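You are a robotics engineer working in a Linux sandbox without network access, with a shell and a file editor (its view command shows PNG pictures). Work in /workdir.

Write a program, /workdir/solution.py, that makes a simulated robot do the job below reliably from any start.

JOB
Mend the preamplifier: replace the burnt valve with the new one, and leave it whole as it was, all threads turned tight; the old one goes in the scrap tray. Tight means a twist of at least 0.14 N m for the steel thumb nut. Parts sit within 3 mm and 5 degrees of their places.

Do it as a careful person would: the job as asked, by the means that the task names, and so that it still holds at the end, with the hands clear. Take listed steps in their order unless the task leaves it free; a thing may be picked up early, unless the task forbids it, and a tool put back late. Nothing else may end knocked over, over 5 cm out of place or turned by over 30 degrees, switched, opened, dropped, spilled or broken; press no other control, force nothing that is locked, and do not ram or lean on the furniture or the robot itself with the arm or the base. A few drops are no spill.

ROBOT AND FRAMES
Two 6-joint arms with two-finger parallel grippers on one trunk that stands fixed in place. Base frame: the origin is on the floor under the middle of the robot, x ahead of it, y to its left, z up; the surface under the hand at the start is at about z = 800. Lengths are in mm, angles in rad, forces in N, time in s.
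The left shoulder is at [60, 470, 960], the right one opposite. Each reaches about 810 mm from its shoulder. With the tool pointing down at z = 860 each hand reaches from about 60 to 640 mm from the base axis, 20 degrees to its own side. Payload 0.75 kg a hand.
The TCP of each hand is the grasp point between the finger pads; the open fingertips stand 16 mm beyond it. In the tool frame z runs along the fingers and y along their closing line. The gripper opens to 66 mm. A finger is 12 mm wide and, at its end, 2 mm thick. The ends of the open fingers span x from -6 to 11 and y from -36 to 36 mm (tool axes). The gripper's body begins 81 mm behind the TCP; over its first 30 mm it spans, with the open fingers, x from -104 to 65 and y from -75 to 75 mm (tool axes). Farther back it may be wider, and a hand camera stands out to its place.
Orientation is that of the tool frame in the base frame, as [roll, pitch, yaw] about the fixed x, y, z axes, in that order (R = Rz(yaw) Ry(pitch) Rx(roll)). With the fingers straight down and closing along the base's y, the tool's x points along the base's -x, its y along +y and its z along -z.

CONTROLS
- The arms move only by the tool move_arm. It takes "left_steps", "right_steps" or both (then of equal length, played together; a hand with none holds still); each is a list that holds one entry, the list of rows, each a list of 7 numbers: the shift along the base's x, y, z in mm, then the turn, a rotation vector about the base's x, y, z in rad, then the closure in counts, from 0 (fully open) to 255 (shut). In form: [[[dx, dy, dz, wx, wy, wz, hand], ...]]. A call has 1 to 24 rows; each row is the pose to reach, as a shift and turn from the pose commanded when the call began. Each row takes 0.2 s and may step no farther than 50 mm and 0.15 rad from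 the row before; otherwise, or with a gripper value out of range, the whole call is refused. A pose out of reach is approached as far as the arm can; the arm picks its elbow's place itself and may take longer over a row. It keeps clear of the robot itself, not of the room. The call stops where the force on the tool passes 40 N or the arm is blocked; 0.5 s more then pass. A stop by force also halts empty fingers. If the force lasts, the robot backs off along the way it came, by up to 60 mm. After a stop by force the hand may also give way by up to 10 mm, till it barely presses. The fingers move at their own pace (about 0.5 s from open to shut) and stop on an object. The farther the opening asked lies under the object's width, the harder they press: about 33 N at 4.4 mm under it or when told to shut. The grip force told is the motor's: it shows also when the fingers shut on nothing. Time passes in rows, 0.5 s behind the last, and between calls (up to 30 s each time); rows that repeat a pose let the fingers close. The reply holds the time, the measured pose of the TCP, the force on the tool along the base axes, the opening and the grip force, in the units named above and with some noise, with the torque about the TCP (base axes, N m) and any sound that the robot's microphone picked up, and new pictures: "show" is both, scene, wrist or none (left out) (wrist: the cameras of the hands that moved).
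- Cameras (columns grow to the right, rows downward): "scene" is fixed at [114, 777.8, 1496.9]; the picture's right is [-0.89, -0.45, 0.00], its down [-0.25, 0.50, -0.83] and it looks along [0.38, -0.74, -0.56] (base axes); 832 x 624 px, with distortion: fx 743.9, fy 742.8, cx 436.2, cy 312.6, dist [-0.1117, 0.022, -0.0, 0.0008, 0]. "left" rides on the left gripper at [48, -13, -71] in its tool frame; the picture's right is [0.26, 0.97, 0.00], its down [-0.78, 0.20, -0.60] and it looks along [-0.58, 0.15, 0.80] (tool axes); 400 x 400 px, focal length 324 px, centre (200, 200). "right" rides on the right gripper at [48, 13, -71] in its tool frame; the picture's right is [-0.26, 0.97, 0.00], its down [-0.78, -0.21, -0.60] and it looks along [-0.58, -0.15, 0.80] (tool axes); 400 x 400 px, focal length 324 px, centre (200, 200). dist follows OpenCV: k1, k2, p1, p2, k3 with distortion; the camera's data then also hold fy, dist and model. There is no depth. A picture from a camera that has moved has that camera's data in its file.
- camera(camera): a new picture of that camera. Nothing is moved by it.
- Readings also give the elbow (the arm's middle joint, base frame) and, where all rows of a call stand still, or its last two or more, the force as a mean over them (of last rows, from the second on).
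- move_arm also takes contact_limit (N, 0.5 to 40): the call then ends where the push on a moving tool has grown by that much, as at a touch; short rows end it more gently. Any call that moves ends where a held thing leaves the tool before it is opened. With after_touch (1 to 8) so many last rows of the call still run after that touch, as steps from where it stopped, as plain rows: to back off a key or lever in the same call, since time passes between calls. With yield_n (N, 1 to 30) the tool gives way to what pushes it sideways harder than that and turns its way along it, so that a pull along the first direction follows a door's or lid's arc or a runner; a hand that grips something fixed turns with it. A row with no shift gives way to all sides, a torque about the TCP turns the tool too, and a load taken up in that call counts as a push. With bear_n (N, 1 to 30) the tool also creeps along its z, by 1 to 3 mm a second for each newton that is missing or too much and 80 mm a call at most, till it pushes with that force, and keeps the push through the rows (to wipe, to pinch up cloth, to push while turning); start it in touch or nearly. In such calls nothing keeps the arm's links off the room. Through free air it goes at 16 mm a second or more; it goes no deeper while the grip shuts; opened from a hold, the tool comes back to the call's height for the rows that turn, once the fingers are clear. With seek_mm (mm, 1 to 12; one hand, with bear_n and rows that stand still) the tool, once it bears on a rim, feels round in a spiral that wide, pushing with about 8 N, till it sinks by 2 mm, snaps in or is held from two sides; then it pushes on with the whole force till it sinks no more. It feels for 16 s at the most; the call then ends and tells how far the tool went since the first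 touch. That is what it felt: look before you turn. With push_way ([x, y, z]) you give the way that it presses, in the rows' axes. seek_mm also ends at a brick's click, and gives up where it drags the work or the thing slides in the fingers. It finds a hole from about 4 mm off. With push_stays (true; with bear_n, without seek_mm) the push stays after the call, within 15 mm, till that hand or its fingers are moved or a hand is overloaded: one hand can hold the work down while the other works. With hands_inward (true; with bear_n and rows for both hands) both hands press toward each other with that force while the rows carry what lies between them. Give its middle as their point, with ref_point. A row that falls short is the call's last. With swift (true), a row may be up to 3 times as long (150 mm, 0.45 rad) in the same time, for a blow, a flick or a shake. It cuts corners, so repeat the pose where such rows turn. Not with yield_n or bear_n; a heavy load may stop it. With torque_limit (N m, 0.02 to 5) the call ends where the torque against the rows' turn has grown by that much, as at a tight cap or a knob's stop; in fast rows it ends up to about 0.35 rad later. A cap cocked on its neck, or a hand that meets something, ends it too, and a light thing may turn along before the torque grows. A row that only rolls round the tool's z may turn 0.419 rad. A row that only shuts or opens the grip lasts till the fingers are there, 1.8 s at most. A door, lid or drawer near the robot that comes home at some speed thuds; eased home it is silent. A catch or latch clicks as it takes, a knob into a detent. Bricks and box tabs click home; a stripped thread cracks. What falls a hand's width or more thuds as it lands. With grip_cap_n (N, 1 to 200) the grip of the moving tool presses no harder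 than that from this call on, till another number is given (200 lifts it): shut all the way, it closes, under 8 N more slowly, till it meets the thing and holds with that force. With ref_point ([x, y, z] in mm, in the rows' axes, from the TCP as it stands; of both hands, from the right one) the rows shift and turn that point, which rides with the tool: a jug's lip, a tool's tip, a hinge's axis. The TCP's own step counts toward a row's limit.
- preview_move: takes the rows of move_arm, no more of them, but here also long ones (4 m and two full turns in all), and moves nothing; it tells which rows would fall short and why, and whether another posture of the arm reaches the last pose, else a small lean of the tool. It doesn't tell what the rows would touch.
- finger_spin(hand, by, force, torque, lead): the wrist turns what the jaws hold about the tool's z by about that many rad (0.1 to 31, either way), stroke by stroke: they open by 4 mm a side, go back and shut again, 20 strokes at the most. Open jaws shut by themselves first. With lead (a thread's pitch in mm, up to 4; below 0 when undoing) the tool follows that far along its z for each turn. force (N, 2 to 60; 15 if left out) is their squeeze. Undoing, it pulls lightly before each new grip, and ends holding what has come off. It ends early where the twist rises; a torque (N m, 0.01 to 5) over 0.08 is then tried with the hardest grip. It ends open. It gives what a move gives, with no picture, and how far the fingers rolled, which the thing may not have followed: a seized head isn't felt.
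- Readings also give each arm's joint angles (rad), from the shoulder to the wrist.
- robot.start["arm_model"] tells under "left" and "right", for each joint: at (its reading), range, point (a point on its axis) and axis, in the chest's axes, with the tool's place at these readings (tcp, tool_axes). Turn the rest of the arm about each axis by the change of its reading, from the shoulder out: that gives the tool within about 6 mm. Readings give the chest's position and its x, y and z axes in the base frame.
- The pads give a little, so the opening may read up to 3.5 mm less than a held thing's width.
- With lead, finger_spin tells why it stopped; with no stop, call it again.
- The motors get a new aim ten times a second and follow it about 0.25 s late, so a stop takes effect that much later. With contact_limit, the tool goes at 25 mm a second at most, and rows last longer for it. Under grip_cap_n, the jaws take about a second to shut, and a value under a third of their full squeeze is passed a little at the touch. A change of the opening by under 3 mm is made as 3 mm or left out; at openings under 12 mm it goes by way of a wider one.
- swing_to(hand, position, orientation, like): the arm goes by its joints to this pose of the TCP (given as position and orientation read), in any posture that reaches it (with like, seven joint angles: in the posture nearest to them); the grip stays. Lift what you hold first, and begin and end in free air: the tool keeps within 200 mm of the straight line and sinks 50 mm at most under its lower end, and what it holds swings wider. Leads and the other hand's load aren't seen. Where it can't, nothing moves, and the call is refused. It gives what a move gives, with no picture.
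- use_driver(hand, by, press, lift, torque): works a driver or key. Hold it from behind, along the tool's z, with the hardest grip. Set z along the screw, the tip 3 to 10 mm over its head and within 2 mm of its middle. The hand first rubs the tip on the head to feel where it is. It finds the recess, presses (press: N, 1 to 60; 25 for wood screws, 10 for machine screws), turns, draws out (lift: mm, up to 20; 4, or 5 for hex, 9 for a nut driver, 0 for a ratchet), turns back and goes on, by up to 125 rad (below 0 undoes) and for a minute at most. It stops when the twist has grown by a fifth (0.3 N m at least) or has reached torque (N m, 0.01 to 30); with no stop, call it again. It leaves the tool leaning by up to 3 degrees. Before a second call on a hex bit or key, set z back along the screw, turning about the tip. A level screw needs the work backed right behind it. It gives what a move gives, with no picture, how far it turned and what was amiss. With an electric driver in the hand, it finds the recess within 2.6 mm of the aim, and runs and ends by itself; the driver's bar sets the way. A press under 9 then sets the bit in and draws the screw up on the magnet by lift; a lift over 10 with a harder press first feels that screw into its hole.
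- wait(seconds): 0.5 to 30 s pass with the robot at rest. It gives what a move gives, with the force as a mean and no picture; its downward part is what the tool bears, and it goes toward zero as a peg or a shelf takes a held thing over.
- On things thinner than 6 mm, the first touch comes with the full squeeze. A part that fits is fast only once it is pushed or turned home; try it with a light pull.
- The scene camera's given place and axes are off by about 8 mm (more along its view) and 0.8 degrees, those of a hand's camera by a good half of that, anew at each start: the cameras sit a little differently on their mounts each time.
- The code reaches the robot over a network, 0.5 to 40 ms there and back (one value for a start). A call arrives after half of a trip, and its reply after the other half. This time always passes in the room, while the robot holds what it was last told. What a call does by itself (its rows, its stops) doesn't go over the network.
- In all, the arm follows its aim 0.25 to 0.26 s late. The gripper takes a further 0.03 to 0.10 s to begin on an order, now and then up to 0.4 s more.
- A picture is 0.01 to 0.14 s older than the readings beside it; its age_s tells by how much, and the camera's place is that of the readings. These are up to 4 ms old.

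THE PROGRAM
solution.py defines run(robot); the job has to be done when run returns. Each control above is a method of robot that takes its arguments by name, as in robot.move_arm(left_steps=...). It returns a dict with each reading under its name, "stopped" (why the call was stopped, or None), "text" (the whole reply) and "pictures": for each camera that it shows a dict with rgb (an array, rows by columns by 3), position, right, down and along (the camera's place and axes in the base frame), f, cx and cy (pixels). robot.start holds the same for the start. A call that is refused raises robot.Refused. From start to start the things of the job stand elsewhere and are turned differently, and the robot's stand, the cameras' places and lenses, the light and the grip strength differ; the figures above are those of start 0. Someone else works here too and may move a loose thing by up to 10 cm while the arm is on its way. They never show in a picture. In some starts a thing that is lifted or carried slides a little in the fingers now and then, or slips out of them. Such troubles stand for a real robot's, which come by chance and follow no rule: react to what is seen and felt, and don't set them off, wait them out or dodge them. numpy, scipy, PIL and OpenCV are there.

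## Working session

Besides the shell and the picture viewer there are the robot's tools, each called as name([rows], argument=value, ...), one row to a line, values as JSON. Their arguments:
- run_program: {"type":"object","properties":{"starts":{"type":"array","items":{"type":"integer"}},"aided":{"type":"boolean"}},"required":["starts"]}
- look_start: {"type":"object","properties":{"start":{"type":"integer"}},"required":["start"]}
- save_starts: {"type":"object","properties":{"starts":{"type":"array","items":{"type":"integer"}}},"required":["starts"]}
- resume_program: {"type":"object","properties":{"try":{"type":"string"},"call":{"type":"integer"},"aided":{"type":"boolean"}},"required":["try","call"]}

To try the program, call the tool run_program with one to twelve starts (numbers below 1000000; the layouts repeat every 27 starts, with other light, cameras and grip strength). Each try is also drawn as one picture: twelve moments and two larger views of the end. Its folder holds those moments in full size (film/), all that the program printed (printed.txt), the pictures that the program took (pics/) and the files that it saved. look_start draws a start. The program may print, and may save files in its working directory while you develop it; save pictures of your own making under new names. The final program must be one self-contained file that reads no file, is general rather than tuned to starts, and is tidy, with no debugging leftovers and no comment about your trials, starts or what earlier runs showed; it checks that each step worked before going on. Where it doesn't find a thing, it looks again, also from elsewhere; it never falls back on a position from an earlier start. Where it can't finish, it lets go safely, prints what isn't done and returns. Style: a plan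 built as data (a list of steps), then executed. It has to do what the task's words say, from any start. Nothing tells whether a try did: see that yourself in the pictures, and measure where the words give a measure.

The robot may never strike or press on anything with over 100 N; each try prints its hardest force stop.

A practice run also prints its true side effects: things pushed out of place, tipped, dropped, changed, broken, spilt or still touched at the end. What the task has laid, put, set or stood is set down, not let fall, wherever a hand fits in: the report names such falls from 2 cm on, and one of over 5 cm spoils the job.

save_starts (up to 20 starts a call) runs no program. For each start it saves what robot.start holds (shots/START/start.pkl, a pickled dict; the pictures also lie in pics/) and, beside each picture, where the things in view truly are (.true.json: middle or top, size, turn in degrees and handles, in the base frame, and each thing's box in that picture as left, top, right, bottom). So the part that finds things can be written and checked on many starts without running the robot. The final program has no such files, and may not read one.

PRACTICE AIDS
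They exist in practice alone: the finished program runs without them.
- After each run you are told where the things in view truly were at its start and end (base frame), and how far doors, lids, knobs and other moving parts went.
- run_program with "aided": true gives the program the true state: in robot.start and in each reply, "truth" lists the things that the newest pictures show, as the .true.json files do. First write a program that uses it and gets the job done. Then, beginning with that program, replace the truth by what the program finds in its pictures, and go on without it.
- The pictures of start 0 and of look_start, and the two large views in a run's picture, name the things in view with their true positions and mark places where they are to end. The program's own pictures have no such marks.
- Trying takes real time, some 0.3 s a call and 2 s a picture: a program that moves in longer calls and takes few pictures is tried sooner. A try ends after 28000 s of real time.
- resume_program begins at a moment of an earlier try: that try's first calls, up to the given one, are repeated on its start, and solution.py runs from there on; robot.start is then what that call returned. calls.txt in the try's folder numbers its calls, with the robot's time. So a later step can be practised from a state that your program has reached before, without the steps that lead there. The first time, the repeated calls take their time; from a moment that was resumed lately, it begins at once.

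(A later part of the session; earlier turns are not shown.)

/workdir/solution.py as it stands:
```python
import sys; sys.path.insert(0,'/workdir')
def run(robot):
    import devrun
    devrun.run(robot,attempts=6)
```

```bash
cd /workdir; cat src/50_job.py
```

```text
# ---------------------------------------------------------------- the job

TILTS = np.array([0, 2, 4, 6, 8, 10, 13, 16, 20, 25]) * DEG
LAY_TILT = 42 * DEG
# Where parts can be put aside on the board, the best places first; both hands reach the relay spots.
RELAY_SPOTS = [(-95, -110), (-95, -145), (-98, -45), (-98, -10)]
LEFT_SPOTS = [(-62, 185), (-62, 315), (62, 185), (62, 315), (-62, 250), (-105, 220), (-105, 280), (-105, 150)]
SPOTS = {
    "thread": [*LEFT_SPOTS, *RELAY_SPOTS, (20, -220)],
    "plug": [(-95, 50), (-95, 110), *LEFT_SPOTS, *RELAY_SPOTS, (20, -220)],
    "rest": [(5, 250), (35, 250), (-30, 250), (65, 250), (-100, 250), (-105, 20)],
}
# Offsets to try on a seat; wider across the pads, where a part can slide, than along their closing line.
SEARCH = [np.sqrt(k) * np.array([0.95 * np.cos(2.4 * k), 0.5 * np.sin(2.4 * k)]) for k in range(18)]
THREAD, LEAD = 4.8, 0.8 / (2 * np.pi)   # a nut's travel, and its rise per rad
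TIGHT = 0.28    # N m as read; the reading may be 0.1 too high


def holding(kind, tilt=0.0):
    """A part's pose in the tool frame when it stands upright and the hand is tilted."""
    return PINCH @ DOWNWARD @ pose(rotation=turned((0, tilt, 0))) @ upright(z=-kind.pinch)


def holds(kind, tilt):
    """The best grip with the hand tilted so, and then some that need less room or reach."""
    best = holding(kind, tilt)
    if kind.round:
        others = [holding(replace(kind, pinch=part * kind.height), tilt) for part in (0.65, 0.33)]
    else:
        others = [about(PINCH[:3, 3], (roll * DEG, 0, 0)) @ best for roll in (-20, 20, -35, 35)]
    return [best, pose((0, 0, 3)) @ best, *others]


def squared(kind, hold):
    """The hold once the pads have centred the part and set it square."""
    x, _, z = moved(hold, (0, 0, kind.pinch))
    swing = turned((0, -np.arctan2(hold[0, 2], -hold[2, 2]), 0))
    return pose((x, 0, z), swing) @ DOWNWARD @ upright(z=-kind.pinch)


def spins(kind, place):
    """The same place, with a round part spun in each way that leaves its y axis about level."""
    if not kind.round:
        return [place]
    if np.sin(lean_of(place)) < 0.1:
        return [place @ upright(yaw=yaw) for yaw in YAWS]
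    level = upright(*place[:3, 3], heading(place[:, 2])) @ pose(rotation=turned((0, lean_of(place), 0)))
    return [level @ upright(yaw=(half + roll) * DEG) for half in (0, 180) for roll in (0, -11, 11, -22, 22)]


def attitudes(part):
    """The ways in which a part can lie on a level surface; the guard keeps its left end."""
    if not part.kind.round:
        return [part.resting(0, 0, 0, heading(part.place[:, 0]) + turn) for turn in np.arange(-90, 90, 3) * DEG]
    return [part.resting(0, 0, 0, yaw * DEG, lean * DEG)
            for lean in part.kind.leans for yaw in range(0, 360 if lean % 180 else 1, 10)]


class Job:
    def __init__(self, robot):
        self.left, self.right = self.arms = [Arm(robot, "left"), Arm(robot, "right")]
        self.things = things_of_the_job()
        self.busy = list(self.arms)     # arms that are not at rest
        self.tries = 0                  # of the present step; later ones vary their choices

    # Keeping clear.

    def obstacles(self, besides=None):
        return [thing for thing in self.things.values()
                if thing is not besides and thing.state in ("mounted", "placed", "loose")]

    def gaps(self, points, besides=None):
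        """How near each point is to each solid."""
        return np.hstack([thing.shape.gaps(moved(inv(thing.place), points)) for thing in self.obstacles(besides)])

    def best_pose(self, arm, thing, places, hold):
        """Of these places for the thing, the one with most room for the hand, and how cramped that is."""
        hand, choices = hand_points(thing.kind.opening), [(None, np.inf)]
        for place in places:
            tool = place @ inv(hold)
            if lean_of(tool) > 120 * DEG and arm.reaches(raised(tool, thing.kind.draw / 2)):
                gaps = self.gaps(moved(tool, hand), thing).min(0)
                if gaps.min() > 1:
                    body = self.gaps(moved(tool, hand[hand[:, 2] < -50]), thing).min()
                    cramped = (np.maximum(14 - np.r_[gaps, body], 0) ** 2).sum()
                    twisted = (arm.joints_for(tool) ** 2) @ (0, 0, 0, 20, 0, 8) + 500 * tool[2, 1] ** 2
                    choices.append((place, cramped + twisted + 20 * self.tries * RANDOM.random()))
        return min(choices, key=lambda choice: choice[1])

    def best_turn(self, arm, thing, place, hold):
        """The place, turned as suits the hand; None if no turn does. Threads need the wrist mid-range."""
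        if thing.kind.fixing == "thread" and thing.is_near_seat(place):
            return self.best_pose(arm, thing, [upright(*place[:3, 3], arm.bearing(place[:3, 3]))], hold)[0]
        return self.best_pose(arm, thing, spins(thing.kind, place), hold)[0]

    def choose_grip(self, thing, places, arms=None):
        """An arm and a hold that serve at all these places, the hand as upright as can be."""
        for tilt, arm in product(TILTS, arms or self.arms):
            hold = holding(thing.kind, tilt)
            if all(self.best_turn(arm, thing, place, hold) is not None for place in places):
                return arm, hold
        return None, None

    def parking(self, arm, thing, hold, spots=None):
        """A free place on the board for a part held so, as upright as the hand can set it, and its cost."""
        kind, choices = thing.kind, [(None, np.inf)]
        yaws, leans = (YAWS, (0, 8, -8, 90, -90, 180)) if kind.round else ([heading(thing.seat[:, 0])], [0])
        for lean, (rank, spot) in product(leans, enumerate(spots or SPOTS[kind.fixing])):
            attitude, penalty = thing.resting(0, 0, 0, 0, lean * DEG), 40 * rank + 0.5 * lean ** 2
            if penalty + 100 < min(cost for _, cost in choices) and lean_of(attitude @ inv(hold)) > 120 * DEG:
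                places = [upright(*spot, BOARD, yaw) @ attitude for yaw in yaws]
                footprint = np.c_[thing.points(places[0])[:, :2], np.full(len(thing.points()), BOARD)]
                if self.gaps(footprint, self.things["bench"]).min() > 20:
                    place, cramped = self.best_pose(arm, thing, places, hold)
                    choices.append((place, cramped + penalty))
        return min(choices, key=lambda choice: choice[1])

    def travel(self, arm, goal, opening=None):
        """Go to the goal with the other arm at rest; a part is carried over the amplifier as little as can be."""
        for other in self.busy:
            if other is not arm:
                self.rest(other)
        self.busy = [arm]
        if arm.held:
            x, side = arm.held.kind.porch
            near, far = sorted((tool @ arm.hold for tool in (arm.tool(), goal)), key=arm.held.off_seat)
            porch = pose((x, np.clip(far[1, 3], -side, side), near[2, 3]), near[:3, :3])
            if arm.held.off_seat(near) < 20 < arm.held.off_seat(far):
                self.cross(arm, porch @ inv(arm.hold))
        self.cross(arm, goal, opening)

    def cross(self, arm, goal, opening=None):
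        """Up, across and down to the goal, no higher than it takes to clear everything."""
        start, points = arm.tool(), hand_points(66)
        if norm(between(goal, start)[:2]) < 8 and norm(between(goal, start)[3:]) < 0.2:
            return arm.go(goal, opening)
        if arm.held:
            points = np.vstack([points, arm.held.points(arm.hold)])
        for height in np.arange(min(start[2, 3], goal[2, 3], 1130), 1140, 12):
            over = [raised(tool, max(height - tool[2, 3], 0)) for tool in (start, goal)]
            path = arm.line(*over)
            if all(self.gaps(moved(arm.tool(joints), points)).min() > 20 for joints in path):
                break
        if height > start[2, 3] + 3:
            up = arm.line(start, over[0])
            path = up + up[-1:] + path
        if height > goal[2, 3] + 3:
            path = path + path[-1:] + arm.line(over[1], goal)
        return arm.follow(path, opening)

    def rest(self, arm):
        self.cross(arm, arm.base @ upright(300, 440 * arm.sign, 1130) @ DOWNWARD)

    # Finding things.

    def assembly(self):
        shape = Shape()
        for thing in self.things.values():
            if thing.state in ("mounted", "placed"):
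                shape.include(thing.shape, thing.place)
        return shape

    def viewpoint(self, arm, target, distance, yaw):
        """A pose, clear of everything, that shows the target in a part of the picture that the hand leaves free."""
        while True:
            in_view = moved(arm.mount, distance * np.array((-0.34, -0.35, 1) if arm.held else (0, -0.3, 1)))
            tool = arm.within_reach(upright(*target, yaw) @ DOWNWARD @ pose(-in_view), np.array(target, float))
            if distance > 330 or self.gaps(moved(tool, hand_points(66))).min() > 20:
                return tool
            distance += 10

    def needed(self):
        """The share of the amplifier's edges that a view must show; a stray guard may hide many."""
        return SURE - max(0.03 * self.tries, 0.16 * (self.things["guard"].state in ("lost", "fallen")))

    def look(self, arm, wide=False, strict=True):
        """Take a picture and correct the arm by what it shows of the amplifier."""
        view = arm.picture()
        shape = self.assembly()
        in_view = Outline(view, shape, arm.camera()).count
        if (wide or in_view > 40) and not arm.sight(view, shape, self.needed(), wide):
            if strict and (wide or in_view > 200):
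                arm.loosen(4, 1.5 * DEG)
                if not arm.sight(view, shape, self.needed(), wide=True):
                    raise Mishap("the amplifier is not where it was")
        return view

    def find_amplifier(self, arm):
        """Search from high up, at one station after another, until the amplifier is recognised."""
        for station in (None, (280, 200), (280, 0), (380, 300), (380, 100), (200, 350)):
            if station:
                arm.go(arm.base @ upright(*station, 1130) @ DOWNWARD)
            view = arm.picture()
            for place in blue_patches(view, inv(arm.base) @ arm.camera()):
                before, arm.base = arm.base, inv(place)
                if arm.sight(view, self.assembly(), self.needed(), wide=True):
                    return
                arm.base = before
        raise Mishap("the amplifier is nowhere to be seen")

    def survey(self, arm):
        """See anew where the amplifier is; if it has moved, the loose things have stayed behind."""
        self.travel(arm, self.viewpoint(arm, (10, 40 * min(arm.sign, 0), 880), 260, arm.bearing(np.zeros(3)) / 3))
        before = arm.base
        arm.loosen(3, DEG)
        try:
            self.look(arm, wide=True)
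        except Mishap:
            arm.loosen(15, 3 * DEG)
            self.find_amplifier(arm)
        shift = arm.base @ inv(before)
        for thing in self.things.values():
            if thing.state in ("loose", "lost", "fallen"):
                thing.place = upright(*moved(shift, (0, 0, BOARD))[:2], 0, heading(shift[:, 0])) @ thing.place
        for other in self.arms:
            if other is not arm:
                other.base = shift @ other.base
                other.loosen(1.5, 0.5 * DEG)

    def find_tray(self, arm):
        tray = self.things.get("tray")
        targets = [tuple(tray.place[:2, 3])] if tray else []
        targets += [(0, -230), (-60, -300), (80, -220), (0, -380), (-80, -150)]
        for _ in range(8):
            target = (*targets.pop(0), BOARD + 20)
            self.travel(arm, self.viewpoint(arm, target, 300, arm.bearing(target) / 2))
            place, whole = red_tray(self.look(arm), arm.camera())
            if whole:
                self.things["tray"] = Thing("tray", tray_shape(), place)
                return self.things["tray"]
            if place is not None and norm(place[:2, 3] - target[:2]) > 20:
                targets.insert(0, tuple(place[:2, 3]))
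            if not targets:
                break
        raise Mishap("the scrap tray is nowhere to be seen")

    def spot(self, arm, view, thing):
        """Correct a part's place by the view; a part that is not seen about there is lost."""
        tilt = (3 if thing.state == "fallen" else 0.1) * DEG
        fit = fit_part(view, thing, arm.camera(), thing.place, 24, tilt=tilt)
        if fit.support < 0.5:
            fit = max(fit, fit_part(view, thing, arm.camera(), thing.place, 60, tilt=tilt), key=Fit.merit)
        if fit.support < 0.35:
            thing.state = "lost"
            raise Mishap(f"the {thing.name} is not where it was")
        thing.place = fit.frame

    def level(self, points):
        """The height of the uppermost surface at each point."""
        return np.max([thing.place[2, 3] + thing.shape.tops(moved(inv(thing.place), points))
                       for thing in self.obstacles()], 0)

    def ground(self, part):
        """Points of the surfaces round a part's last place on which it could have come to rest."""
        xs, ys = np.arange(-160, 133, 2.5), np.arange(-300, 300, 2.5) + part.place[1, 3]
        points = np.array(list(product(xs, ys, [0])))
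        points[:, 2] = self.level(points)
        points = points[(points[:, 2] >= TABLE - 5) & (moved(inv(self.left.base), points)[:, 0] > 230)]
        if part.kind.fixing == "plug":      # what lies in the tray is scrap
            points = points[(np.abs(moved(inv(self.things["tray"].place), points)[:, :2]) > (55, 42)).any(1)]
        return points[self.gaps(points + (0, 0, 14), self.things["holder"]).min(1) > 5]

    def in_sight(self, view, camera, points):
        """Which points the view shows, with nothing known in front of them."""
        shown = view.shows(view.project(camera, points), 12)
        for thing in self.obstacles():
            local = inv(thing.place)
            shown[shown] = ~thing.shape.hides(moved(local, points[shown]), moved(local, camera[:3, 3]), -3.5)
        return shown

    def look_at(self, target, distance, turn):
        """A view of the target, by the arm that is nearer to it, the hand turned so far from its bearing."""
        arm = min(self.arms, key=lambda arm: norm(moved(arm.base, arm.shoulder) - target) - 40 * (arm in self.busy))
        self.travel(arm, self.viewpoint(arm, target, distance, arm.bearing(target) + turn), 66)
        return self.look(arm, strict=False), arm.camera()

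    def explain(self, shots, part, guess):
        """A part's pose near the guess: square on the surface under it, unless the views speak against that."""
        free = fit_jointly(shots, part, guess)
        fits, middle = [replace(free, least=free.least - 0.1)], part.middle(free.frame)
        square = part.settled(free.frame, self.level(middle[None])[0])
        if norm(part.middle(square) - middle) < 12:
            fits.append(fit_jointly(shots, part, square, 0.1, 0.1 * DEG))
        return max(fits, key=lambda fit: fit.least)
< truncated lines 285-448 >
...s(nut):
            raise Mishap(f"the fingers lost the {nut.name}")
        rise = nut.place[2, 3] - nut.seat[2, 3] + arm.sign * (arm.joints[5] - before) * LEAD
        nut.place = raised(nut.seat, np.clip(rise, 0, THREAD))
        return bool(stopped) or arm.twist() > 0.2

    def unscrew(self, arm, nut, hold):
        """Stroke by stroke, until a light pull lifts the nut off its stud."""
        swing = self.swing_of(hold)
        for stroke in range(int(12 * np.pi / swing)):
            if nut.place[2, 3] > nut.seat[2, 3] + THREAD - 0.1 or nut.state == "placed" and not stroke:
                self.shut(arm, nut)
                if self.comes_up(arm):
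                    return
            self.regrip(arm, nut, hold, -swing, stroke % 4 == 2)
            self.work_nut(arm, nut, 2 * swing, torque_limit=0.3)
        raise Mishap(f"the {nut.name} does not come off")

    def comes_up(self, arm):
        """Whether what is gripped follows a light pull."""
        slack, height = arm.slack_aim(), arm.tool()[2, 3]
        for force in range(8, 20, 2):
            arm.pull(slack, force)
            if arm.lifting() > 9.5:
                break
            if arm.tool()[2, 3] > height + 7:
                return True
        arm.pull(slack, 0)
        return False

    def unplug(self, arm, thing):
        """Pull straight up, harder and harder, until the part comes out of its socket."""
        slack, height = arm.slack_aim(), arm.tool()[2, 3]
        for force in range(8, 44, 2):
            arm.pull(slack, force)
            if arm.heard("pop") or arm.tool()[2, 3] > height + 8 and arm.lifting() < 9:
                return
        arm.pull(slack, 0)
        raise Mishap(f"the {thing.name} does not come out")

    def remove(self, arm, thing, hold):
        """Take a part off the amplifier, or a loose one off the board."""
        fixing = thing.kind.fixing if thing.state in ("mounted", "placed") else None
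        self.take(arm, thing, hold)
        if fixing == "thread":
            self.unscrew(arm, thing, hold)
        else:
            self.shut(arm, thing)
        if fixing == "plug":
            self.unplug(arm, thing)
        for other in self.arms if fixing else ():
            other.loosen(1, 0.4 * DEG)
        self.lift(arm, thing)

    def hover(self, arm, thing):
        """Bring the held part just over the mouth of its seat; returns the seat, turned to suit the hand."""
        kind, seat = thing.kind, self.best_turn(arm, thing, thing.seat, arm.hold)
        if seat is None:
            raise Mishap(f"the {thing.name} sits badly in the hand")
        for rise in (30, 14):
            self.travel(arm, raised(seat, kind.draw + rise) @ inv(arm.hold))
            self.look(arm)
        if kind.draw > kind.mouth + 10:
            arm.trim(raised(seat, kind.draw + 8) @ inv(arm.hold), arm.hold)
        arm.go(raised(seat, kind.mouth + 7) @ inv(arm.hold))
        return seat

    def touch(self, arm, thing, mouth):
        """Set the held part down there with a light push; returns how far above it it rests."""
        arm.trim(mouth @ inv(arm.hold), arm.hold, 0.55, 4, (3 if thing.kind.round else 0.3) * DEG, 6)
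        arm.land(self.height_over(arm, mouth) + 2)
        for _ in range(3):
            height = self.height_over(arm, mouth)
            arm.pull(arm.slack_aim(), -9)
            if self.height_over(arm, mouth) > height - 1.5:
                break
        return self.height_over(arm, mouth)

    def enter(self, arm, thing):
        """Touch down on the seat, further and further from its middle, until the part sinks in."""
        kind, mouth = thing.kind, raised(self.hover(arm, thing), thing.kind.mouth)
        if kind.rim:    # the camera tells distance poorly, so feel how high the rim is
            error = self.touch(arm, thing, mouth @ pose((0, kind.rim, 0)))
            if abs(error) > 8:
                raise Mishap(f"the {thing.name} does not meet its seat")
            arm.hold = inv(arm.tool()) @ raised(arm.tool() @ arm.hold, -error)
            arm.go(raised(mouth @ pose((0, kind.rim, 0)), 6) @ inv(arm.hold))
        for x, y in SEARCH:
            if self.touch(arm, thing, mouth @ pose((x, y, 0))) < -kind.sink:
                return
            arm.go(raised(mouth @ pose((x, y, 0)), 6) @ inv(arm.hold))
        raise Mishap(f"the {thing.name} does not go onto its seat")

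    @staticmethod
    def height_over(arm, place):
        return (arm.tool() @ arm.hold)[2, 3] - place[2, 3]

    def push_home(self, arm, forces, travel):
        """Push straight down, harder and harder; True once a snap is heard."""
        slack, height = arm.slack_aim(), arm.tool()[2, 3]
        for force in forces:
            if arm.heard("snap") or arm.tool()[2, 3] < height - travel:
                break
            arm.pull(slack, -force)
        return arm.heard("snap")

    def press_on_top(self, thing):
        """Press a part home with the fingertips; they bear more that way than the pads' friction does."""
        arm, hold = self.choose_grip(thing, [thing.place])
        place = self.best_turn(arm, thing, thing.place, hold)
        touch = raised(place, thing.kind.crown - thing.kind.pinch + 7) @ inv(hold)
        self.travel(arm, raised(touch, 25), 0.63 * thing.kind.width)
        self.look(arm)
        arm.go(raised(touch, 8))
        arm.trim(touch, above=4)
        arm.land(arm.tool()[2, 3] - touch[2, 3] + 2)
        snapped = self.push_home(arm, range(10, 40, 3), 10)
        arm.relax()
        arm.go(raised(touch, 30))
        return snapped

    def settle(self, arm, thing, height):
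        """Let a part down on its studs, to that height over its seat."""
        for _ in range(3):
            if self.height_over(arm, thing.seat) > height + 1:
                arm.pull(arm.slack_aim(), -9)
        if self.height_over(arm, thing.seat) > height + 2.5:
            raise Mishap(f"the {thing.name} catches on the way down")

    def screw_down(self, arm, nut, hold):
        """Run the nut down stroke by stroke, slowly near its seat, and tighten it where it resists."""
        swing = self.swing_of(hold)
        for stroke in range(int(12 * np.pi / swing)):
            self.regrip(arm, nut, hold, swing, stroke % 4 == 2)
            if nut.place[2, 3] > nut.seat[2, 3] + 1:
                resists = self.work_nut(arm, nut, -2 * swing, torque_limit=0.14)
            else:   # short turns first, as the torque limit misses a resistance that is there from the start
                turns = [0.12] * 4 + [swing - 0.24] * 2
                resists = any(self.work_nut(arm, nut, -turn, pace=0.08, torque_limit=0.14) for turn in turns)
            if resists and self.tighten(arm, nut, hold):
                return
        raise Mishap(f"the {nut.name} does not run down its thread")

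    def tighten(self, arm, nut, hold):
        """Take a fresh grip and turn by small steps; True once the nut resists enough, twice in a row."""
        self.regrip(arm, nut, hold, 0, True)
        arm.move([arm.slack_aim() + arm.pulling(-3)], 0)
        twists = [0]
        while abs(arm.joints[5]) < 0.7 and arm.grips(nut) and len(twists) < 60:
            arm.roll(-COMPLIANCE[5] * np.clip(TIGHT + 0.06 - twists[-1], 0.02, 0.3), 0)
            twists.append(arm.twist())
            if min(twists[-2:]) > TIGHT:
                return True
        return False

    # The steps of the plan. Each starts from the state that things are in, so it can be repeated.

    def find_work(self, amplifier):
        for arm in self.arms:
            arm.fit_mount()
        self.right.go(self.right.base @ upright(300, -440, 1130) @ DOWNWARD)
        self.busy = [self.left]
        self.find_amplifier(self.left)
        for distance, yaw in ((270, 10), (210, -70), (200, 60)):
            self.travel(self.left, self.viewpoint(self.left, (10, 0, 880), distance, yaw * DEG))
            self.look(self.left, wide=True)
        self.right.base = self.left.base
        self.things["stand"] = Thing("stand", stand_shape(), self.left.base)
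        for distance, yaw in ((300, 20), (240, 80)):
            self.travel(self.right, self.viewpoint(self.right, (0, -50, 880), distance, yaw * DEG))
            self.look(self.right, wide=True)
        self.find_tray(self.right)

    def fetch(self, thing, goals, arms=None):
        """Have the part in a hand that can also take it to the goals; returns that arm."""
        for _ in range(8):
            arm = next((arm for arm in self.arms if arm.held is thing), None)
            if arm:
                if (arm in (arms or self.arms) and lean_of(arm.hold) > 145 * DEG
                        and all(self.best_turn(arm, thing, goal, arm.hold) is not None for goal in goals)):
                    return arm
                self.set_down(arm, thing, RELAY_SPOTS if arms else None)
            elif thing.state == "lost":
                self.search(thing)
            elif thing.kind.round and lean_of(thing.place) > 10 * DEG:
                self.stand_up(thing)
            else:
                helpers = [self.left] if arms and thing.state == "mounted" else []
                arm, hold = self.choose_grip(thing, [thing.place, *goals], arms and arms + helpers)
                if arm is None:
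                    arm, hold = self.choose_grip(thing, [thing.place])
                if arm is None:
                    self.stand_up(thing)
                else:
                    self.remove(arm, thing, hold)
        raise Mishap(f"the {thing.name} cannot be got into a fit hand")

    def take_off(self, part):
        if part.state != "loose":
            self.set_down(self.fetch(part, []), part)

    def tray_is_filled(self):
        self.find_tray(self.right)
        return share_covered(self.look(self.right), self.right.camera(), self.things["tray"]) > 0.07

    def scrap(self, valve):
        if valve.state not in ("lost", "scrapped") or not self.tray_is_filled():
            valve.state = "lost" if valve.state == "scrapped" else valve.state
            arm = self.fetch(valve, [], [self.right])
            x, y = self.find_tray(arm).place[:2, 3]
            places = [valve.resting(x, y, BOARD + 9, yaw, lean) for yaw in YAWS for lean in (-LAY_TILT, LAY_TILT)]
            place, _ = self.best_pose(arm, valve, places, arm.hold)
            if place is None:
                raise Mishap("the hand has no room over the tray")
            self.travel(arm, raised(place, 35) @ inv(arm.hold))
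            arm.go(place @ inv(arm.hold))
            self.release(arm, valve, place, "scrapped")
            if not self.tray_is_filled():
                raise Mishap(f"the {valve.name} is not in the tray")
        valve.state = "scrapped"

    def put_on(self, part):
        if part.state != "mounted":
            {"plug": self.plug_in, "rest": self.lay_on, "thread": self.screw_on}[part.kind.fixing](part)
        for arm in self.arms:
            arm.loosen(1, 0.4 * DEG)

    def plug_in(self, part):
        arm = self.fetch(part, [part.seat])
        self.enter(arm, part)
        snapped = self.push_home(arm, range(10, 24, 2), self.height_over(arm, part.seat) + 2)
        self.release(arm, part, part.seat, "mounted" if snapped else "placed")
        if not snapped and not self.press_on_top(part):
            raise Mishap(f"the {part.name} does not snap in")
        part.state = "mounted"

    def lay_on(self, part):
        arm = self.fetch(part, [part.seat])
        self.enter(arm, part)
        self.settle(arm, part, 0)
        self.release(arm, part, part.seat, "mounted")

    def screw_on(self, nut):
        if nut.state == "placed" and self.tries != 3:     # if that keeps failing, take it off and start afresh
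            arm, hold = self.choose_grip(nut, [nut.place])
            self.take(arm, nut, hold)
            nut.place = nut.seat
        else:
            arm = self.fetch(nut, [nut.seat])
            self.enter(arm, nut)
            self.settle(arm, nut, THREAD)
            if self.height_over(arm, nut.seat) < THREAD - 2.7:
                arm.hold = nut.flipped(arm.hold)
                raise Mishap(f"the thread does not catch, so the {nut.name} is upside down")
            hold, arm.held, nut.place, nut.state = arm.hold, None, raised(nut.seat, THREAD), "placed"
            self.work_nut(arm, nut, -self.swing_of(hold))
        self.screw_down(arm, nut, hold)
        self.release(arm, nut, nut.seat, "placed")
        if rise_seen(self.look(arm), nut, arm.camera()) > 3:
            raise Mishap(f"the {nut.name} binds before it is down")
        nut.state = "mounted"

    def inspect(self, amplifier):
        """See that the amplifier looks whole and the old valve is still in the tray; get the hands clear."""
        self.survey(self.left)
        self.scrap(self.things["burnt valve"])
        for arm in self.busy:
            self.rest(arm)

    # When something goes wrong.

    def back_off(self, arm):
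        """Let go of anything that is not being carried, and rise clear of the work."""
        arm.relax()
        if arm.held and not arm.grips(arm.held):
            arm.held.place, arm.held.state, arm.held = arm.tool() @ arm.hold, "lost", None
        if not arm.held:
            arm.grip(min(max(arm.opening, arm.width + 12), 66))
        arm.go(raised(arm.tool(), np.clip(1030 - arm.tool()[2, 3], 0, 80)))

    def attempt(self, action, name):
        """Carry out one step of the plan, beginning it anew after a mishap."""
        for self.tries in range(ATTEMPTS):
            try:
                if self.tries and "tray" in self.things:
                    self.back_off(self.busy[0])
                    self.survey(self.busy[0])
                getattr(self, action)(self.things[name])
                return True
            except (Mishap, ValueError, cv2.error) as mishap:   # the latter two: a picture showed too little to go by
                print(f"{action} {name}: {mishap}")
        return False

    def give_up(self):
        """Set down whatever is carried and get the hands clear."""
        for arm in self.busy:
            try:
                self.back_off(arm)
                if arm.held:
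                    self.set_down(arm, arm.held)
                self.rest(arm)
            except Mishap as mishap:
                print(f"Could not tidy up: {mishap}")


def execute(job, steps):
    """Work through the steps; returns those that are left undone."""
    steps, detours = list(steps), dict(DETOURS)
    while steps:
        if job.attempt(*steps[0]):
            steps.pop(0)
        elif steps[0] in detours and job.things[steps[0][1]].state in ("lost", "fallen"):
            steps = detours.pop(steps[0]) + steps
        else:
            job.give_up()
            break
    return steps


def run(robot):
    undone = execute(Job(robot), PLAN)
    if undone:
        print("Not done:", ", ".join(f"{action} {name}" for action, name in undone))
    else:
        print("The preamplifier is mended.")
```

```bash
cd /workdir; grep -n "STEP 6" -A200 runs/069_start209/trace.txt | grep -v "trim\|pull -9\|land" | cut -c1-200 | head -90
```

```text
146: 272   435 STEP 6 put_on new valve
147- 274   438   sight right 0.72 404 [-0.1 -0.3  0.5 -0.  -0.  -0. ] at [ -93.7 -224.1  927.8]
148- 274   438   thing 0.67 122 [-4.6 -0.7  0.1 -0.   0.   0. ] mid [ -84.6 -210.7  846.6] lean 0 
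149- 276   439   sight right 0.74 207 [-0.  -0.3  0.1 -0.  -0.  -0. ] at [ -91.2 -219.5  894. ]
150- 276   439   thing 0.58 126 [-0.5 -0.5  0.3 -0.   0.   0. ] mid [ -85.1 -211.2  846.9] lean 0 
153- 283   447   take new valve right pinch [ -85.1 -211.2  844.7] yaw 45 tilt 16 [-1.1 -0.5  1.3] 29.9 [([310.0, -145.0, 846.0], 90.0, 0)]
154- 284   448   shut new valve right pinch [ -85.1 -211.1  844.7] yaw 45 tilt 16 [ 0.  -2.   0.3] 18.9 
155- 285   449   lift new valve right pinch [ -85.6 -211.2  860.6] yaw 46 tilt 16 [-0.1 -0.3 -9. ] 18.9 
156- 288   456   slide 0.49 [-0.8 -0.   1.4  0.   1.3 -0. ] err (array([ 0.3, -0.4,  1.1]), 2)
157- 288   456   sight right 0.77 92 [ 0.4  0.1 -0.4 -0.   0.  -0.1] at [  1.5   1.4 932.7]
158- 290   458   slide 0.53 [-0.1 -0.  -0.2 -0.   0.4 -0. ] err (array([0.3, 0.5, 0.5]), 1)
159- 290   458   sight right 0.55 98 [-0.2  0.  -0.   0.   0.  -0. ] at [  1.2   0.7 916.2]
160- 291   459   hover new valve right pinch [ -0.1   0.3 900.6] yaw 60 tilt 18 [ 3.3  5.7 -4.3] 18.9 
164- 299   468   touch 0.0 [ 0.  -0.1  0.   0.   0.2  0. ] seat [-4.2  2.5]
169- 306   476   touch -0.6 [-1.2  0.6 -0.6  0.1  0.7 -0.5] seat [-1.1 -0.7]
173- 311   482   touch -0.1 [-0.2  0.3 -0.1 -0.2  0.2  0.8] seat [-1.  -0.4]
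177- 320   493   touch 2.4 [ 0.8 -0.6  2.4  0.   0.  -0.3] seat [1.6 0.1]
181- 329   503   touch 2.4 [ 2.  -0.2  2.4 -0.1 -0.2  0.4] seat [1.  2.8]
185- 338   513   touch 2.2 [ 1.2 -2.   2.2 -0.   0.7  0.2] seat [ 1.5 -1.7]
189- 344   520   touch 2.3 [ 1.8 -0.5  2.3 -0.1 -0.4  0.6] seat [2.7 2.5]
193- 349   526   touch 0.6 [ 0.1 -0.6  0.6  0.   0.9  0.1] seat [-0.7 -0.2]
198- 359   538   touch 2.1 [ 0.6  1.9  2.1 -0.2 -0.1  0.2] seat [-0.9 -0.1]
202- 368   548   touch 4.8 [ 4.4 -0.1  4.8 -0.4 -0.3  0.6] seat [3.2 6.2]
206- 373   554   touch 2.6 [ 2.6  0.1  2.6  0.1 -0.1 -0.5] seat [-0.6  0.3]
210- 382   564   touch 4.5 [ 1.9 -0.3  4.5  0.  -0.6 -0.3] seat [3.  1.9]
214- 391   575   touch 2.6 [-0.6 -0.8  2.6 -0.1  0.3  0.3] seat [-0.5  0.7]
218- 396   581   touch 4.4 [ 1.2  0.1  4.4 -0.4  0.2  0.4] seat [-0.1 -1.8]
222- 405   591   touch 4.7 [ 0.8 -0.7  4.7 -0.2 -0.2  0.2] seat [3.  3.1]
226- 414   602   touch 4.1 [ 0.9 -0.   4.1  0.   1.1  0.5] seat [-1.9 -0.2]
230- 423   612   touch 4.7 [ 1.  -1.   4.7 -0.1 -0.  -0.6] seat [ 2.8 -0.9]
234- 432   622   touch 4.5 [ 1.7  1.4  4.5  0.1 -0.1  0.6] seat [-0.1  5.3]
238- 436   627   touch 3.9 [ 1.   0.1  3.9 -0.2  0.6 -0.2] seat [-1.6 -2.4]
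239- 437   628 MISHAP the new valve does not go onto its seat
240- 442   635   slide 0.38 [-1.3  0.  -3.4 -0.   0.7  0. ] err (array([-0.3, -0. , -3.6]), 15)
241- 442   635   sight right 0.79 303 [ 0.2  0.3  0.1  0.  -0.   0.1] at [ -72.1  -15.3 1071.5]
242- 445   642   slide 0.44 [-1.5 -0.  -3.1  0.   0.3  0. ] err (array([-0.7,  0.3, -3.9]), 8)
243- 445   642   sight right 0.73 103 [ 0.1 -0.2 -0.3 -0.   0.  -0.1] at [  1.7  -1.4 933.5]
244- 447   644   slide 0.47 [-0.1  0.  -0.3 -0.   0.5  0. ] err (array([ 0.6,  1.5, -0.5]), 8)
245- 447   644   sight right 0.58 98 [ 0.1  0.1 -0.3 -0.   0.  -0. ] at [  2.2   0.8 918.3]
246- 448   645   hover new valve right pinch [  1.4   2.  904.1] yaw 60 tilt 18 [18.7 25.9  2.1] 18.9 
250- 456   654   touch 0.3 [ 0.5 -1.   0.3 -0.1  0.4  0.7] seat [-3.2  2.4]
254- 465   664   touch -2.3 [ 1.4  0.8 -2.3 -0.   0.9 -0.2] seat [0.1 1.6]
255- 465   664   enter new valve right pinch [  1.    3.3 893.8] yaw 60 tilt 17 [ -7.2 -12.2   7.7] 18.9 
256- 466   665   pull -10 [  1.2   3.3 892.7] [ 6.   9.4 14.9] 18.9 lifting -11.2
257- 467   666   pull -12 [  1.1   3.3 892. ] [ -8.5 -11.5  12.6] 18.9 lifting -14.5
258- 468   667    ! heard: snap
259- 468   667   pull -14 [  1.    2.8 889.5] [-6.7 -9.4 13.6] 18.9 lifting -14.8
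260- 471   671   release new valve right pinch [ -1.    1.3 940.2] yaw 60 tilt 18 [13.  19.8  1. ] 29.9 
261- 471   671 STEP 7 put_on can
262- 475   683   sight left 0.56 417 [-0.6 -0.5 -0.   0.  -0.  -0.1] at [-96.4  51.4 933.2]
263- 475   683   thing 0.88 110 [-0.2 -0.4  0.2 -0.  -0.  -0. ] mid [-94.8  51.3 845.3] lean 0 
264- 477   684   sight left 0.48 317 [-0.1  0.1 -0.   0.  -0.  -0. ] at [-94.4  51.3 899.4]
265- 477   684   thing 0.76 110 [ 0.2 -0.2 -0.2 -0.  -0.   0. ] mid [-94.5  51.1 845. ] lean 0 
268- 484   692   take can left pinch [-94.9  51.4 861. ] yaw -60 tilt 0 [-4.6  5.8 -0.5] 44.0 [([294.0, 116.0, 845.0], -90.0, 0)]
269- 485   693   shut can left pinch [-94.4  50.5 861. ] yaw -60 tilt 1 [ 0.6 -1.2  0.7] 27.1 
270- 486   695   lift can left pinch [-94.1  50.7 923.3] yaw -60 tilt 0 [ 0.9 -0.7 -6.8] 27.1 
271- 489   699   slide 0.62 [ 2.9  0.1 -0.1  0.  -1.   0. ] err (array([ 1.5, -3.1, -0.3]), 0)
272- 489   699   sight left 0.62 115 [ 0.1 -0.3  0.  -0.  -0.  -0. ] at [  0.3  -1.  999.3]
273- 491   700   slide 0.74 [ 0.   0.  -0.1 -0.   0.5  0. ] err (array([ 0.4,  0.1, -0.4]), 1)
274- 491   700   sight left 0.68 116 [-0.  -0.   0.1 -0.  -0.  -0. ] at [  1.1  -1.2 983.6]
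276- 495   706   hover can left pinch [ -0.3   1.7 918.5] yaw -60 tilt 0 [-1.3  2.9  2.9] 27.1 
280- 503   715   touch 0.1 [-0.1  0.8  0.1  0.1 -0.2 -0.1] seat [0.6 0.5]
284- 512   725   touch 0.2 [ 0.5  0.2  0.2 -0.   0.2  0. ] seat [0.4 0.5]
288- 516   730   touch -6.4 [-0.3 -0.1 -6.4  0.   0.9 -0.2] seat [-0.8 -0.2]
289- 516   730   enter can left pinch [ -1.4   0.7 908. ] yaw -60 tilt 1 [-5.5  6.7 10. ] 27.1 
290- 517   731   pull -10 [ -1.4   0.7 907.9] [-5.5  6.9 11.5] 27.1 lifting -14.2
291- 518   732   pull -12 [ -1.2   0.5 907.6] [-0.7  1.1 16.5] 27.1 lifting -16.9
292- 519   733   pull -14 [ -1.2   0.7 907.5] [ 7.6 -8.2 21.1] 27.1 lifting -17.7
293- 520   734   pull -16 [ -1.4   0.7 907.3] [ 0.3  1.6 21. ] 27.1 lifting -21.3
294- 521   734   pull -18 [ -2.    1.4 906.5] [-5.3  5.5 21.1] 27.1 lifting -23.5
295- 522   735   pull -20 [ -1.8   1.6 906.1] [-2.   2.5 24.4] 27.1 lifting -25.4
296- 523   736   pull -22 [ -2.4   2.7 898.3] [-4.6  4.6 18.9] 26.8 lifting -21.0
297- 526   740   release can left pinch [ -0.9   2.  943.5] yaw -60 tilt 2 [ 0.7 -0.6 -5.5] 44.0 
298- 528   741   sight left 0.68 127 [-0.2  0.6  0.  -0.  -0.  -0. ] at [  0.6  -1.5 963.6]
301- 535   749   pull -10 [  0.6  -0.4 928.6] [-2.5  3.2 12.6] 16.9 lifting -14.0
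302- 536   750   pull -13 [  0.6  -0.4 928.4] [ 7.2 -8.8 20.8] 16.9 lifting -16.9
303- 537   751   pull -16 [  0.2   0.1 928.4] [-4.1  4.6 18.2] 16.9 lifting -20.3
304- 538   752   pull -19 [  0.2   0.1 928.3] [-6.9  7.9 22.4] 16.9 lifting -26.0
305- 539   752    ! heard: snap
306- 539   752   pull -22 [  0.4  -0.  927.3] [-2.8  2.3 30. ] 16.7 lifting -31.2
307- 541   755 STEP 8 put_on guard
308- 543   758   sight left 0.89 240 [-0.7  0.6  0.3 -0.  -0.  -0. ] at [  3.2 253.5 890.6]
309- 543   758   thing 0.89 200 [ 1.  -0.   0.1 -0.   0.  -0.4] mid [  2.3 253.3 822.5] lean 0 
310- 545   760   sight left 0.6 53 [-0.   0.1  0.   0.  -0.   0. ] at [  2.6 253.2 853.5]
311- 545   760   thing 0.86 204 [ 0.1 -0.   0.  -0.   0.  -0. ] mid [  2.5 253.2 822.5] lean 0 
314- 550   765   take guard left pinch [  2.5 253.6 825.8] yaw -90 tilt 0 [-0.7  0.1 -0.5] 65.8 [([386.0, 320.0, 823.0], -89.0, 0)]
315- 551   767   shut guard left pinch [  2.3 253.7 825.8] yaw -90 tilt 0 [-2.8  1.   0.9] 51.0 
316- 552   768   lift guard left pinch [ -0.3 254.9 845.9] yaw -91 tilt 0 [ 1.   0.2 -8.3] 51.0 
317- 555   775   slide 0.89 [ 1.2  0.1  0.1 -0.   0.1  0. ] err (array([ 1. , -2.8,  1.3]), 0)
318- 555   775   sight left 0.84 89 [ 0.7 -0.8  0.1 -0.  -0.   0.1] at [ -0.9  -0.3 987.6]
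```

```bash
cd /workdir; sed -n 283,450p src/50_job.py
```

```text
            fits.append(fit_jointly(shots, part, square, 0.1, 0.1 * DEG))
        return max(fits, key=lambda fit: fit.least)

    def confirm(self, part, place, *others):
        """Look closely from three sides; True if the part is at one of these places, either way up."""
        fits, shots = [Fit(guess) for guess in (place, *others)], []
        fits += [Fit(part.flipped(fit.frame)) for fit in fits if part.kind.round]
        for turn in np.array([0, -100, 100, -50, 50, 150]) * DEG:
            middle = part.middle(fits[0].frame)
            view, camera = self.look_at(middle, 150 if part.kind.round else 250, turn)
            if not part.kind.round or part.is_near_seat(place) or self.in_sight(view, camera, middle[None] + (0, 0, 6)):
                shots.append((view, camera))
                fits = sorted((self.explain(shots, part, fit.frame) for fit in fits), key=lambda fit: -fit.least)[:4]
                if fits[0].least < 0.27 or len(shots) == 3:
                    break
        if len(shots) > 1 and fits[0].least > (0.38 if part.kind.round else 0.48):
            part.place = fits[0].frame
            part.state = "placed" if part.is_near_seat(part.place) else "fallen"
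        return part.state != "lost"

    def find_tumbled(self, guard):
        """Look from three sides for the guard, which may hang on a stud or lean on something."""
        around = guard.place[:2, 3] + RANDOM.normal(size=2) * 10 * self.tries
        shots = [self.look_at(np.array([*around, 880]), 290, turn * DEG) for turn in (0, 70, -70)]
        fit = fit_tumbled(shots, guard, around)
        return fit.least > 0.4 and self.confirm(guard, fit.frame)

    def search(self, part):
        """Look for a lost part where it is most likely to be, then further afield and from other sides."""
        last, ground = part.middle(part.place), self.ground(part)
        if not part.kind.round and self.find_tumbled(part):
            return
        if part.kind.round and part.off_seat(part.place) < 50 and self.confirm(part, raised(part.seat, 4)):
            return
        chance, ruled_out = np.exp(-norm(ground[:, :2] - last[:2], axis=1) / 60), []
        targets = RANDOM.choice(ground[:, :2], 300)
        around = np.array([norm(ground[:, :2] - target, axis=1) < 65 for target in targets])
        for turn in np.tile((0, 90, -90), 5) * DEG:
            best = np.argmax(around @ chance)
            view, camera = self.look_at(np.array([*targets[best], 850]), 220 if part.kind.round else 310, turn)
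            shown = self.in_sight(view, camera, ground + (0, 0, 14))
            chance *= np.where(shown, 0.1, 1) * np.where(around[best], 0.6, 1)
            places = likely_places(view, part, camera, attitudes(part), ground[shown])
            fits = [fit_part(view, part, camera, place, 4, tilt=4 * DEG) for place in places]
            fits.sort(key=lambda fit: -fit.least * fit.count ** 0.25)
            for fit in fits[:8]:
                middle = part.middle(fit.frame)
                if fit.least > 0.36 and all(norm(middle - other) > 8 for other in ruled_out):
                    nearby = [other.frame for other in fits if norm(part.middle(other.frame) - middle) < 12]
                    if self.confirm(part, *nearby[:6]):
                        return
                    ruled_out.append(middle)
        raise Mishap(f"the {part.name} is nowhere to be seen")

    # Handling.

    def take(self, arm, thing, hold):
        """Come round the thing with open fingers, looking twice on the way."""
        kind = thing.kind
        planned = self.best_turn(arm, thing, thing.place, hold)
        if planned is None:
            raise Mishap(f"the hand has no room at the {thing.name}")
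        thing.place = planned

        def grip_pose(back=0):
            return thing.place @ inv(hold) @ pose((0, 0, -back))

        clear = 23 - thing.points(hold)[:, 2].min()
        for back, opening in ((clear + 35, 66), (clear, kind.opening)):
            self.travel(arm, grip_pose(back), opening)
            view = self.look(arm)
            if thing.state != "mounted":
                self.spot(arm, view, thing)
        if norm(between(thing.place, planned)[:3]) > 15:
            raise Mishap(f"the {thing.name} has been moved")
        arm.trim(grip_pose(clear), tolerance=1.2, tries=2)
        arm.go(grip_pose(3))
        arm.trim(grip_pose(), tolerance=0.5 if kind.fixing == "plug" else 0.7,
                 yaw_tolerance=(3 if kind.round else 0.5) * DEG)
        arm.relax()

    def shut(self, arm, thing):
        """Grip the thing, and note how it lies in the hand."""
        arm.grip(0)
        if not arm.grips(thing):
            raise Mishap(f"the fingers missed the {thing.name}")
        arm.hold = squared(thing.kind, inv(arm.tool()) @ thing.place)

    def lift(self, arm, thing):
        arm.held, thing.state = thing, "held"
        now = arm.tool() @ arm.hold
        arm.go(raised(arm.tool(), max(thing.place[2, 3] + thing.kind.draw + 10 - now[2, 3], 10)))
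        if not arm.grips(thing):
            raise Mishap(f"the {thing.name} did not come along")

    def release(self, arm, thing, place, state):
        """Open the fingers without a jerk and rise clear of the thing."""
        arm.relax()
        arm.grip(thing.kind.opening)
        arm.held, thing.place, thing.state = None, place, state
        arm.go(raised(arm.tool(), thing.points(place)[:, 2].max() + 20 - (arm.tool() @ PINCH)[2, 3]))

    def set_down(self, arm, thing, spots=None):
        """Put the held part aside on the board, and see that it stays there."""
        place, _ = self.parking(arm, thing, arm.hold, spots)
        if place is None:
            raise Mishap(f"there is no room for the {thing.name}")
        self.travel(arm, raised(place, 16) @ inv(arm.hold))
        self.look(arm)
        arm.go(raised(place, 5) @ inv(arm.hold))
        arm.trim(raised(place, 4) @ inv(arm.hold), arm.hold, tolerance=1, tries=2)
        arm.go(raised(place, -3) @ inv(arm.hold))
        place = thing.settled(arm.tool() @ arm.hold, BOARD)
        self.release(arm, thing, place, "fallen" if lean_of(place) > 1 else "loose")
        self.spot(arm, self.look(arm), thing)

    def rescue_grip(self, thing):
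        """The arm and the hold that take a part however it lies, and can set it down most nearly upright."""
        lean, choices = lean_of(thing.place) * thing.kind.round, []
        for arm, way, tilt in product(self.arms, (1, -1), (0, 15, -15, 30, -30, 37, -37, 44, -44, 49, -49)):
            for rank, hold in enumerate(holds(thing.kind, way * lean + tilt * DEG)):
                _, cramped = self.best_pose(arm, thing, spins(thing.kind, thing.place), hold)
                cost = cramped + 0.02 * tilt ** 2 + 100 * rank
                if cost < min((choice[0] for choice in choices), default=np.inf):
                    choices.append((cost + self.parking(arm, thing, squared(thing.kind, hold))[1], arm, hold))
        cost, arm, hold = min(choices, key=lambda choice: choice[0], default=(np.inf, None, None))
        if cost == np.inf:
            raise Mishap(f"no hand can get at the {thing.name}")
        return arm, hold

    def stand_up(self, thing):
        """Move a fallen part to the open board, and see anew how it lies there."""
        arm, hold = self.rescue_grip(thing)
        self.remove(arm, thing, hold)
        self.set_down(arm, thing)
        thing.state = "lost"
        self.confirm(thing, thing.place)

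    @staticmethod
    def swing_of(hold):
        """Half a stroke on a nut; a hand that has to lean makes shorter ones."""
        return np.pi / 2 if (inv(PINCH) @ hold)[2, 2] < -np.cos(5 * DEG) else np.pi / 3

    def regrip(self, arm, nut, hold, angle, with_look):
        """Open, turn the wrist to that angle and centre the pads on the nut."""
        stopped = arm.roll(angle - arm.sign * arm.joints[5], NUT.opening, arm.slack_aim() + arm.pulling(2))
        if stopped:
            raise Mishap(stopped)
        if with_look:
            arm.loosen(0.7, 0.2 * DEG)
            self.look(arm, strict=False)
        square = upright(*nut.place[:3, 3], arm.bearing(nut.place[:3, 3])) @ inv(hold)
        goal = square @ PINCH @ upright(yaw=-angle) @ inv(PINCH)
        for tolerance in (1.2, 1.6, 1.8):
            arm.trim(goal, tolerance=tolerance, yaw_tolerance=1, tries=4)
            if norm(between(goal @ PINCH, arm.tool() @ PINCH)[:3]) < 3.4:
                return
        raise Mishap(f"the fingers do not get round the {nut.name}")

    def work_nut(self, arm, nut, angle, **options):
        """Grip the nut and turn it; returns whether it resists being screwed on."""
        before = arm.joints[5]
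        stopped = arm.roll(angle, 0, arm.slack_aim() + arm.pulling(-3), **options)  # else the pads climb
        if stopped and "torque" not in stopped:
            raise Mishap(stopped)
        if not arm.grips(nut):
            raise Mishap(f"the fingers lost the {nut.name}")
        rise = nut.place[2, 3] - nut.seat[2, 3] + arm.sign * (arm.joints[5] - before) * LEAD
```

```bash
cd /workdir; cp mend.py solution.py; cp -r src src_070; sed -n 1,80p solution.py; grep -n "truth\|open(\|pickle\|import" solution.py
```

```text
"""Mend the preamplifier: change its burnt valve and put every part back.

Places are given in the amplifier's frame: the origin is on the floor under the
middle socket, x runs from the front panel to the back, y to the left, z up (mm).
Each arm learns where it is in that frame from the edges that its camera sees.
"""
from dataclasses import dataclass, replace
from itertools import product

import cv2
import numpy as np
from numpy.linalg import inv, norm, solve
from scipy.linalg import block_diag, eigvalsh
from scipy.ndimage import gaussian_filter1d, maximum_filter1d
from scipy.spatial.transform import Rotation

PLAN = [
    ("find_work", "amplifier"),
    ("take_off", "left nut"),
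    ("take_off", "right nut"),
    ("take_off", "guard"),
    ("take_off", "can"),
    ("scrap", "burnt valve"),
    ("put_on", "new valve"),
    ("put_on", "can"),
    ("put_on", "guard"),
    ("put_on", "left nut"),
    ("put_on", "right nut"),
    ("inspect", "amplifier"),
]
# A nut that has fallen where it cannot be seen or reached is fetched with the guard off.
DETOURS = {
    ("take_off", "left nut"): [("take_off", "right nut"), ("take_off", "guard")],
    ("take_off", "right nut"): [("take_off", "guard")],
    ("put_on", "left nut"): [("take_off", "guard"), ("take_off", "left nut"), ("put_on", "guard")],
    ("put_on", "right nut"): [("take_off", "left nut"), ("take_off", "guard"), ("take_off", "right nut"),
                              ("put_on", "guard"), ("put_on", "left nut")],
}
ATTEMPTS = 6
DEG = np.pi / 180
YAWS = np.arange(-180, 180, 15) * DEG


class Mishap(Exception):
    """A step did not work out; it is begun anew from what can be seen."""


# ---------------------------------------------------------------- poses

def turned(vector):
    return Rotation.from_rotvec(vector).as_matrix()


def pose(position=(0, 0, 0), rotation=np.eye(3)):
    frame = np.eye(4)
    frame[:3, :3], frame[:3, 3] = rotation, position
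    return frame


def upright(x=0, y=0, z=0, yaw=0):
    return pose((x, y, z), turned((0, 0, yaw)))


def raised(frame, by):
    return pose((0, 0, by)) @ frame


def nudged(frame, step):
    """The frame shifted by step[:3] and turned on the spot by step[3:]."""
    return pose(frame[:3, 3] + step[:3], turned(step[3:]) @ frame[:3, :3])


def between(to, start):
    """The step that nudges `start` onto `to`."""
    turn = Rotation.from_matrix(to[:3, :3] @ start[:3, :3].T).as_rotvec()
    return np.r_[to[:3, 3] - start[:3, 3], turn]


def about(point, turn):
    rotation = turned(turn)
7:from dataclasses import dataclass, replace
8:from itertools import product
10:import cv2
11:import numpy as np
12:from numpy.linalg import inv, norm, solve
13:from scipy.linalg import block_diag, eigvalsh
14:from scipy.ndimage import gaussian_filter1d, maximum_filter1d
15:from scipy.spatial.transform import Rotation
```

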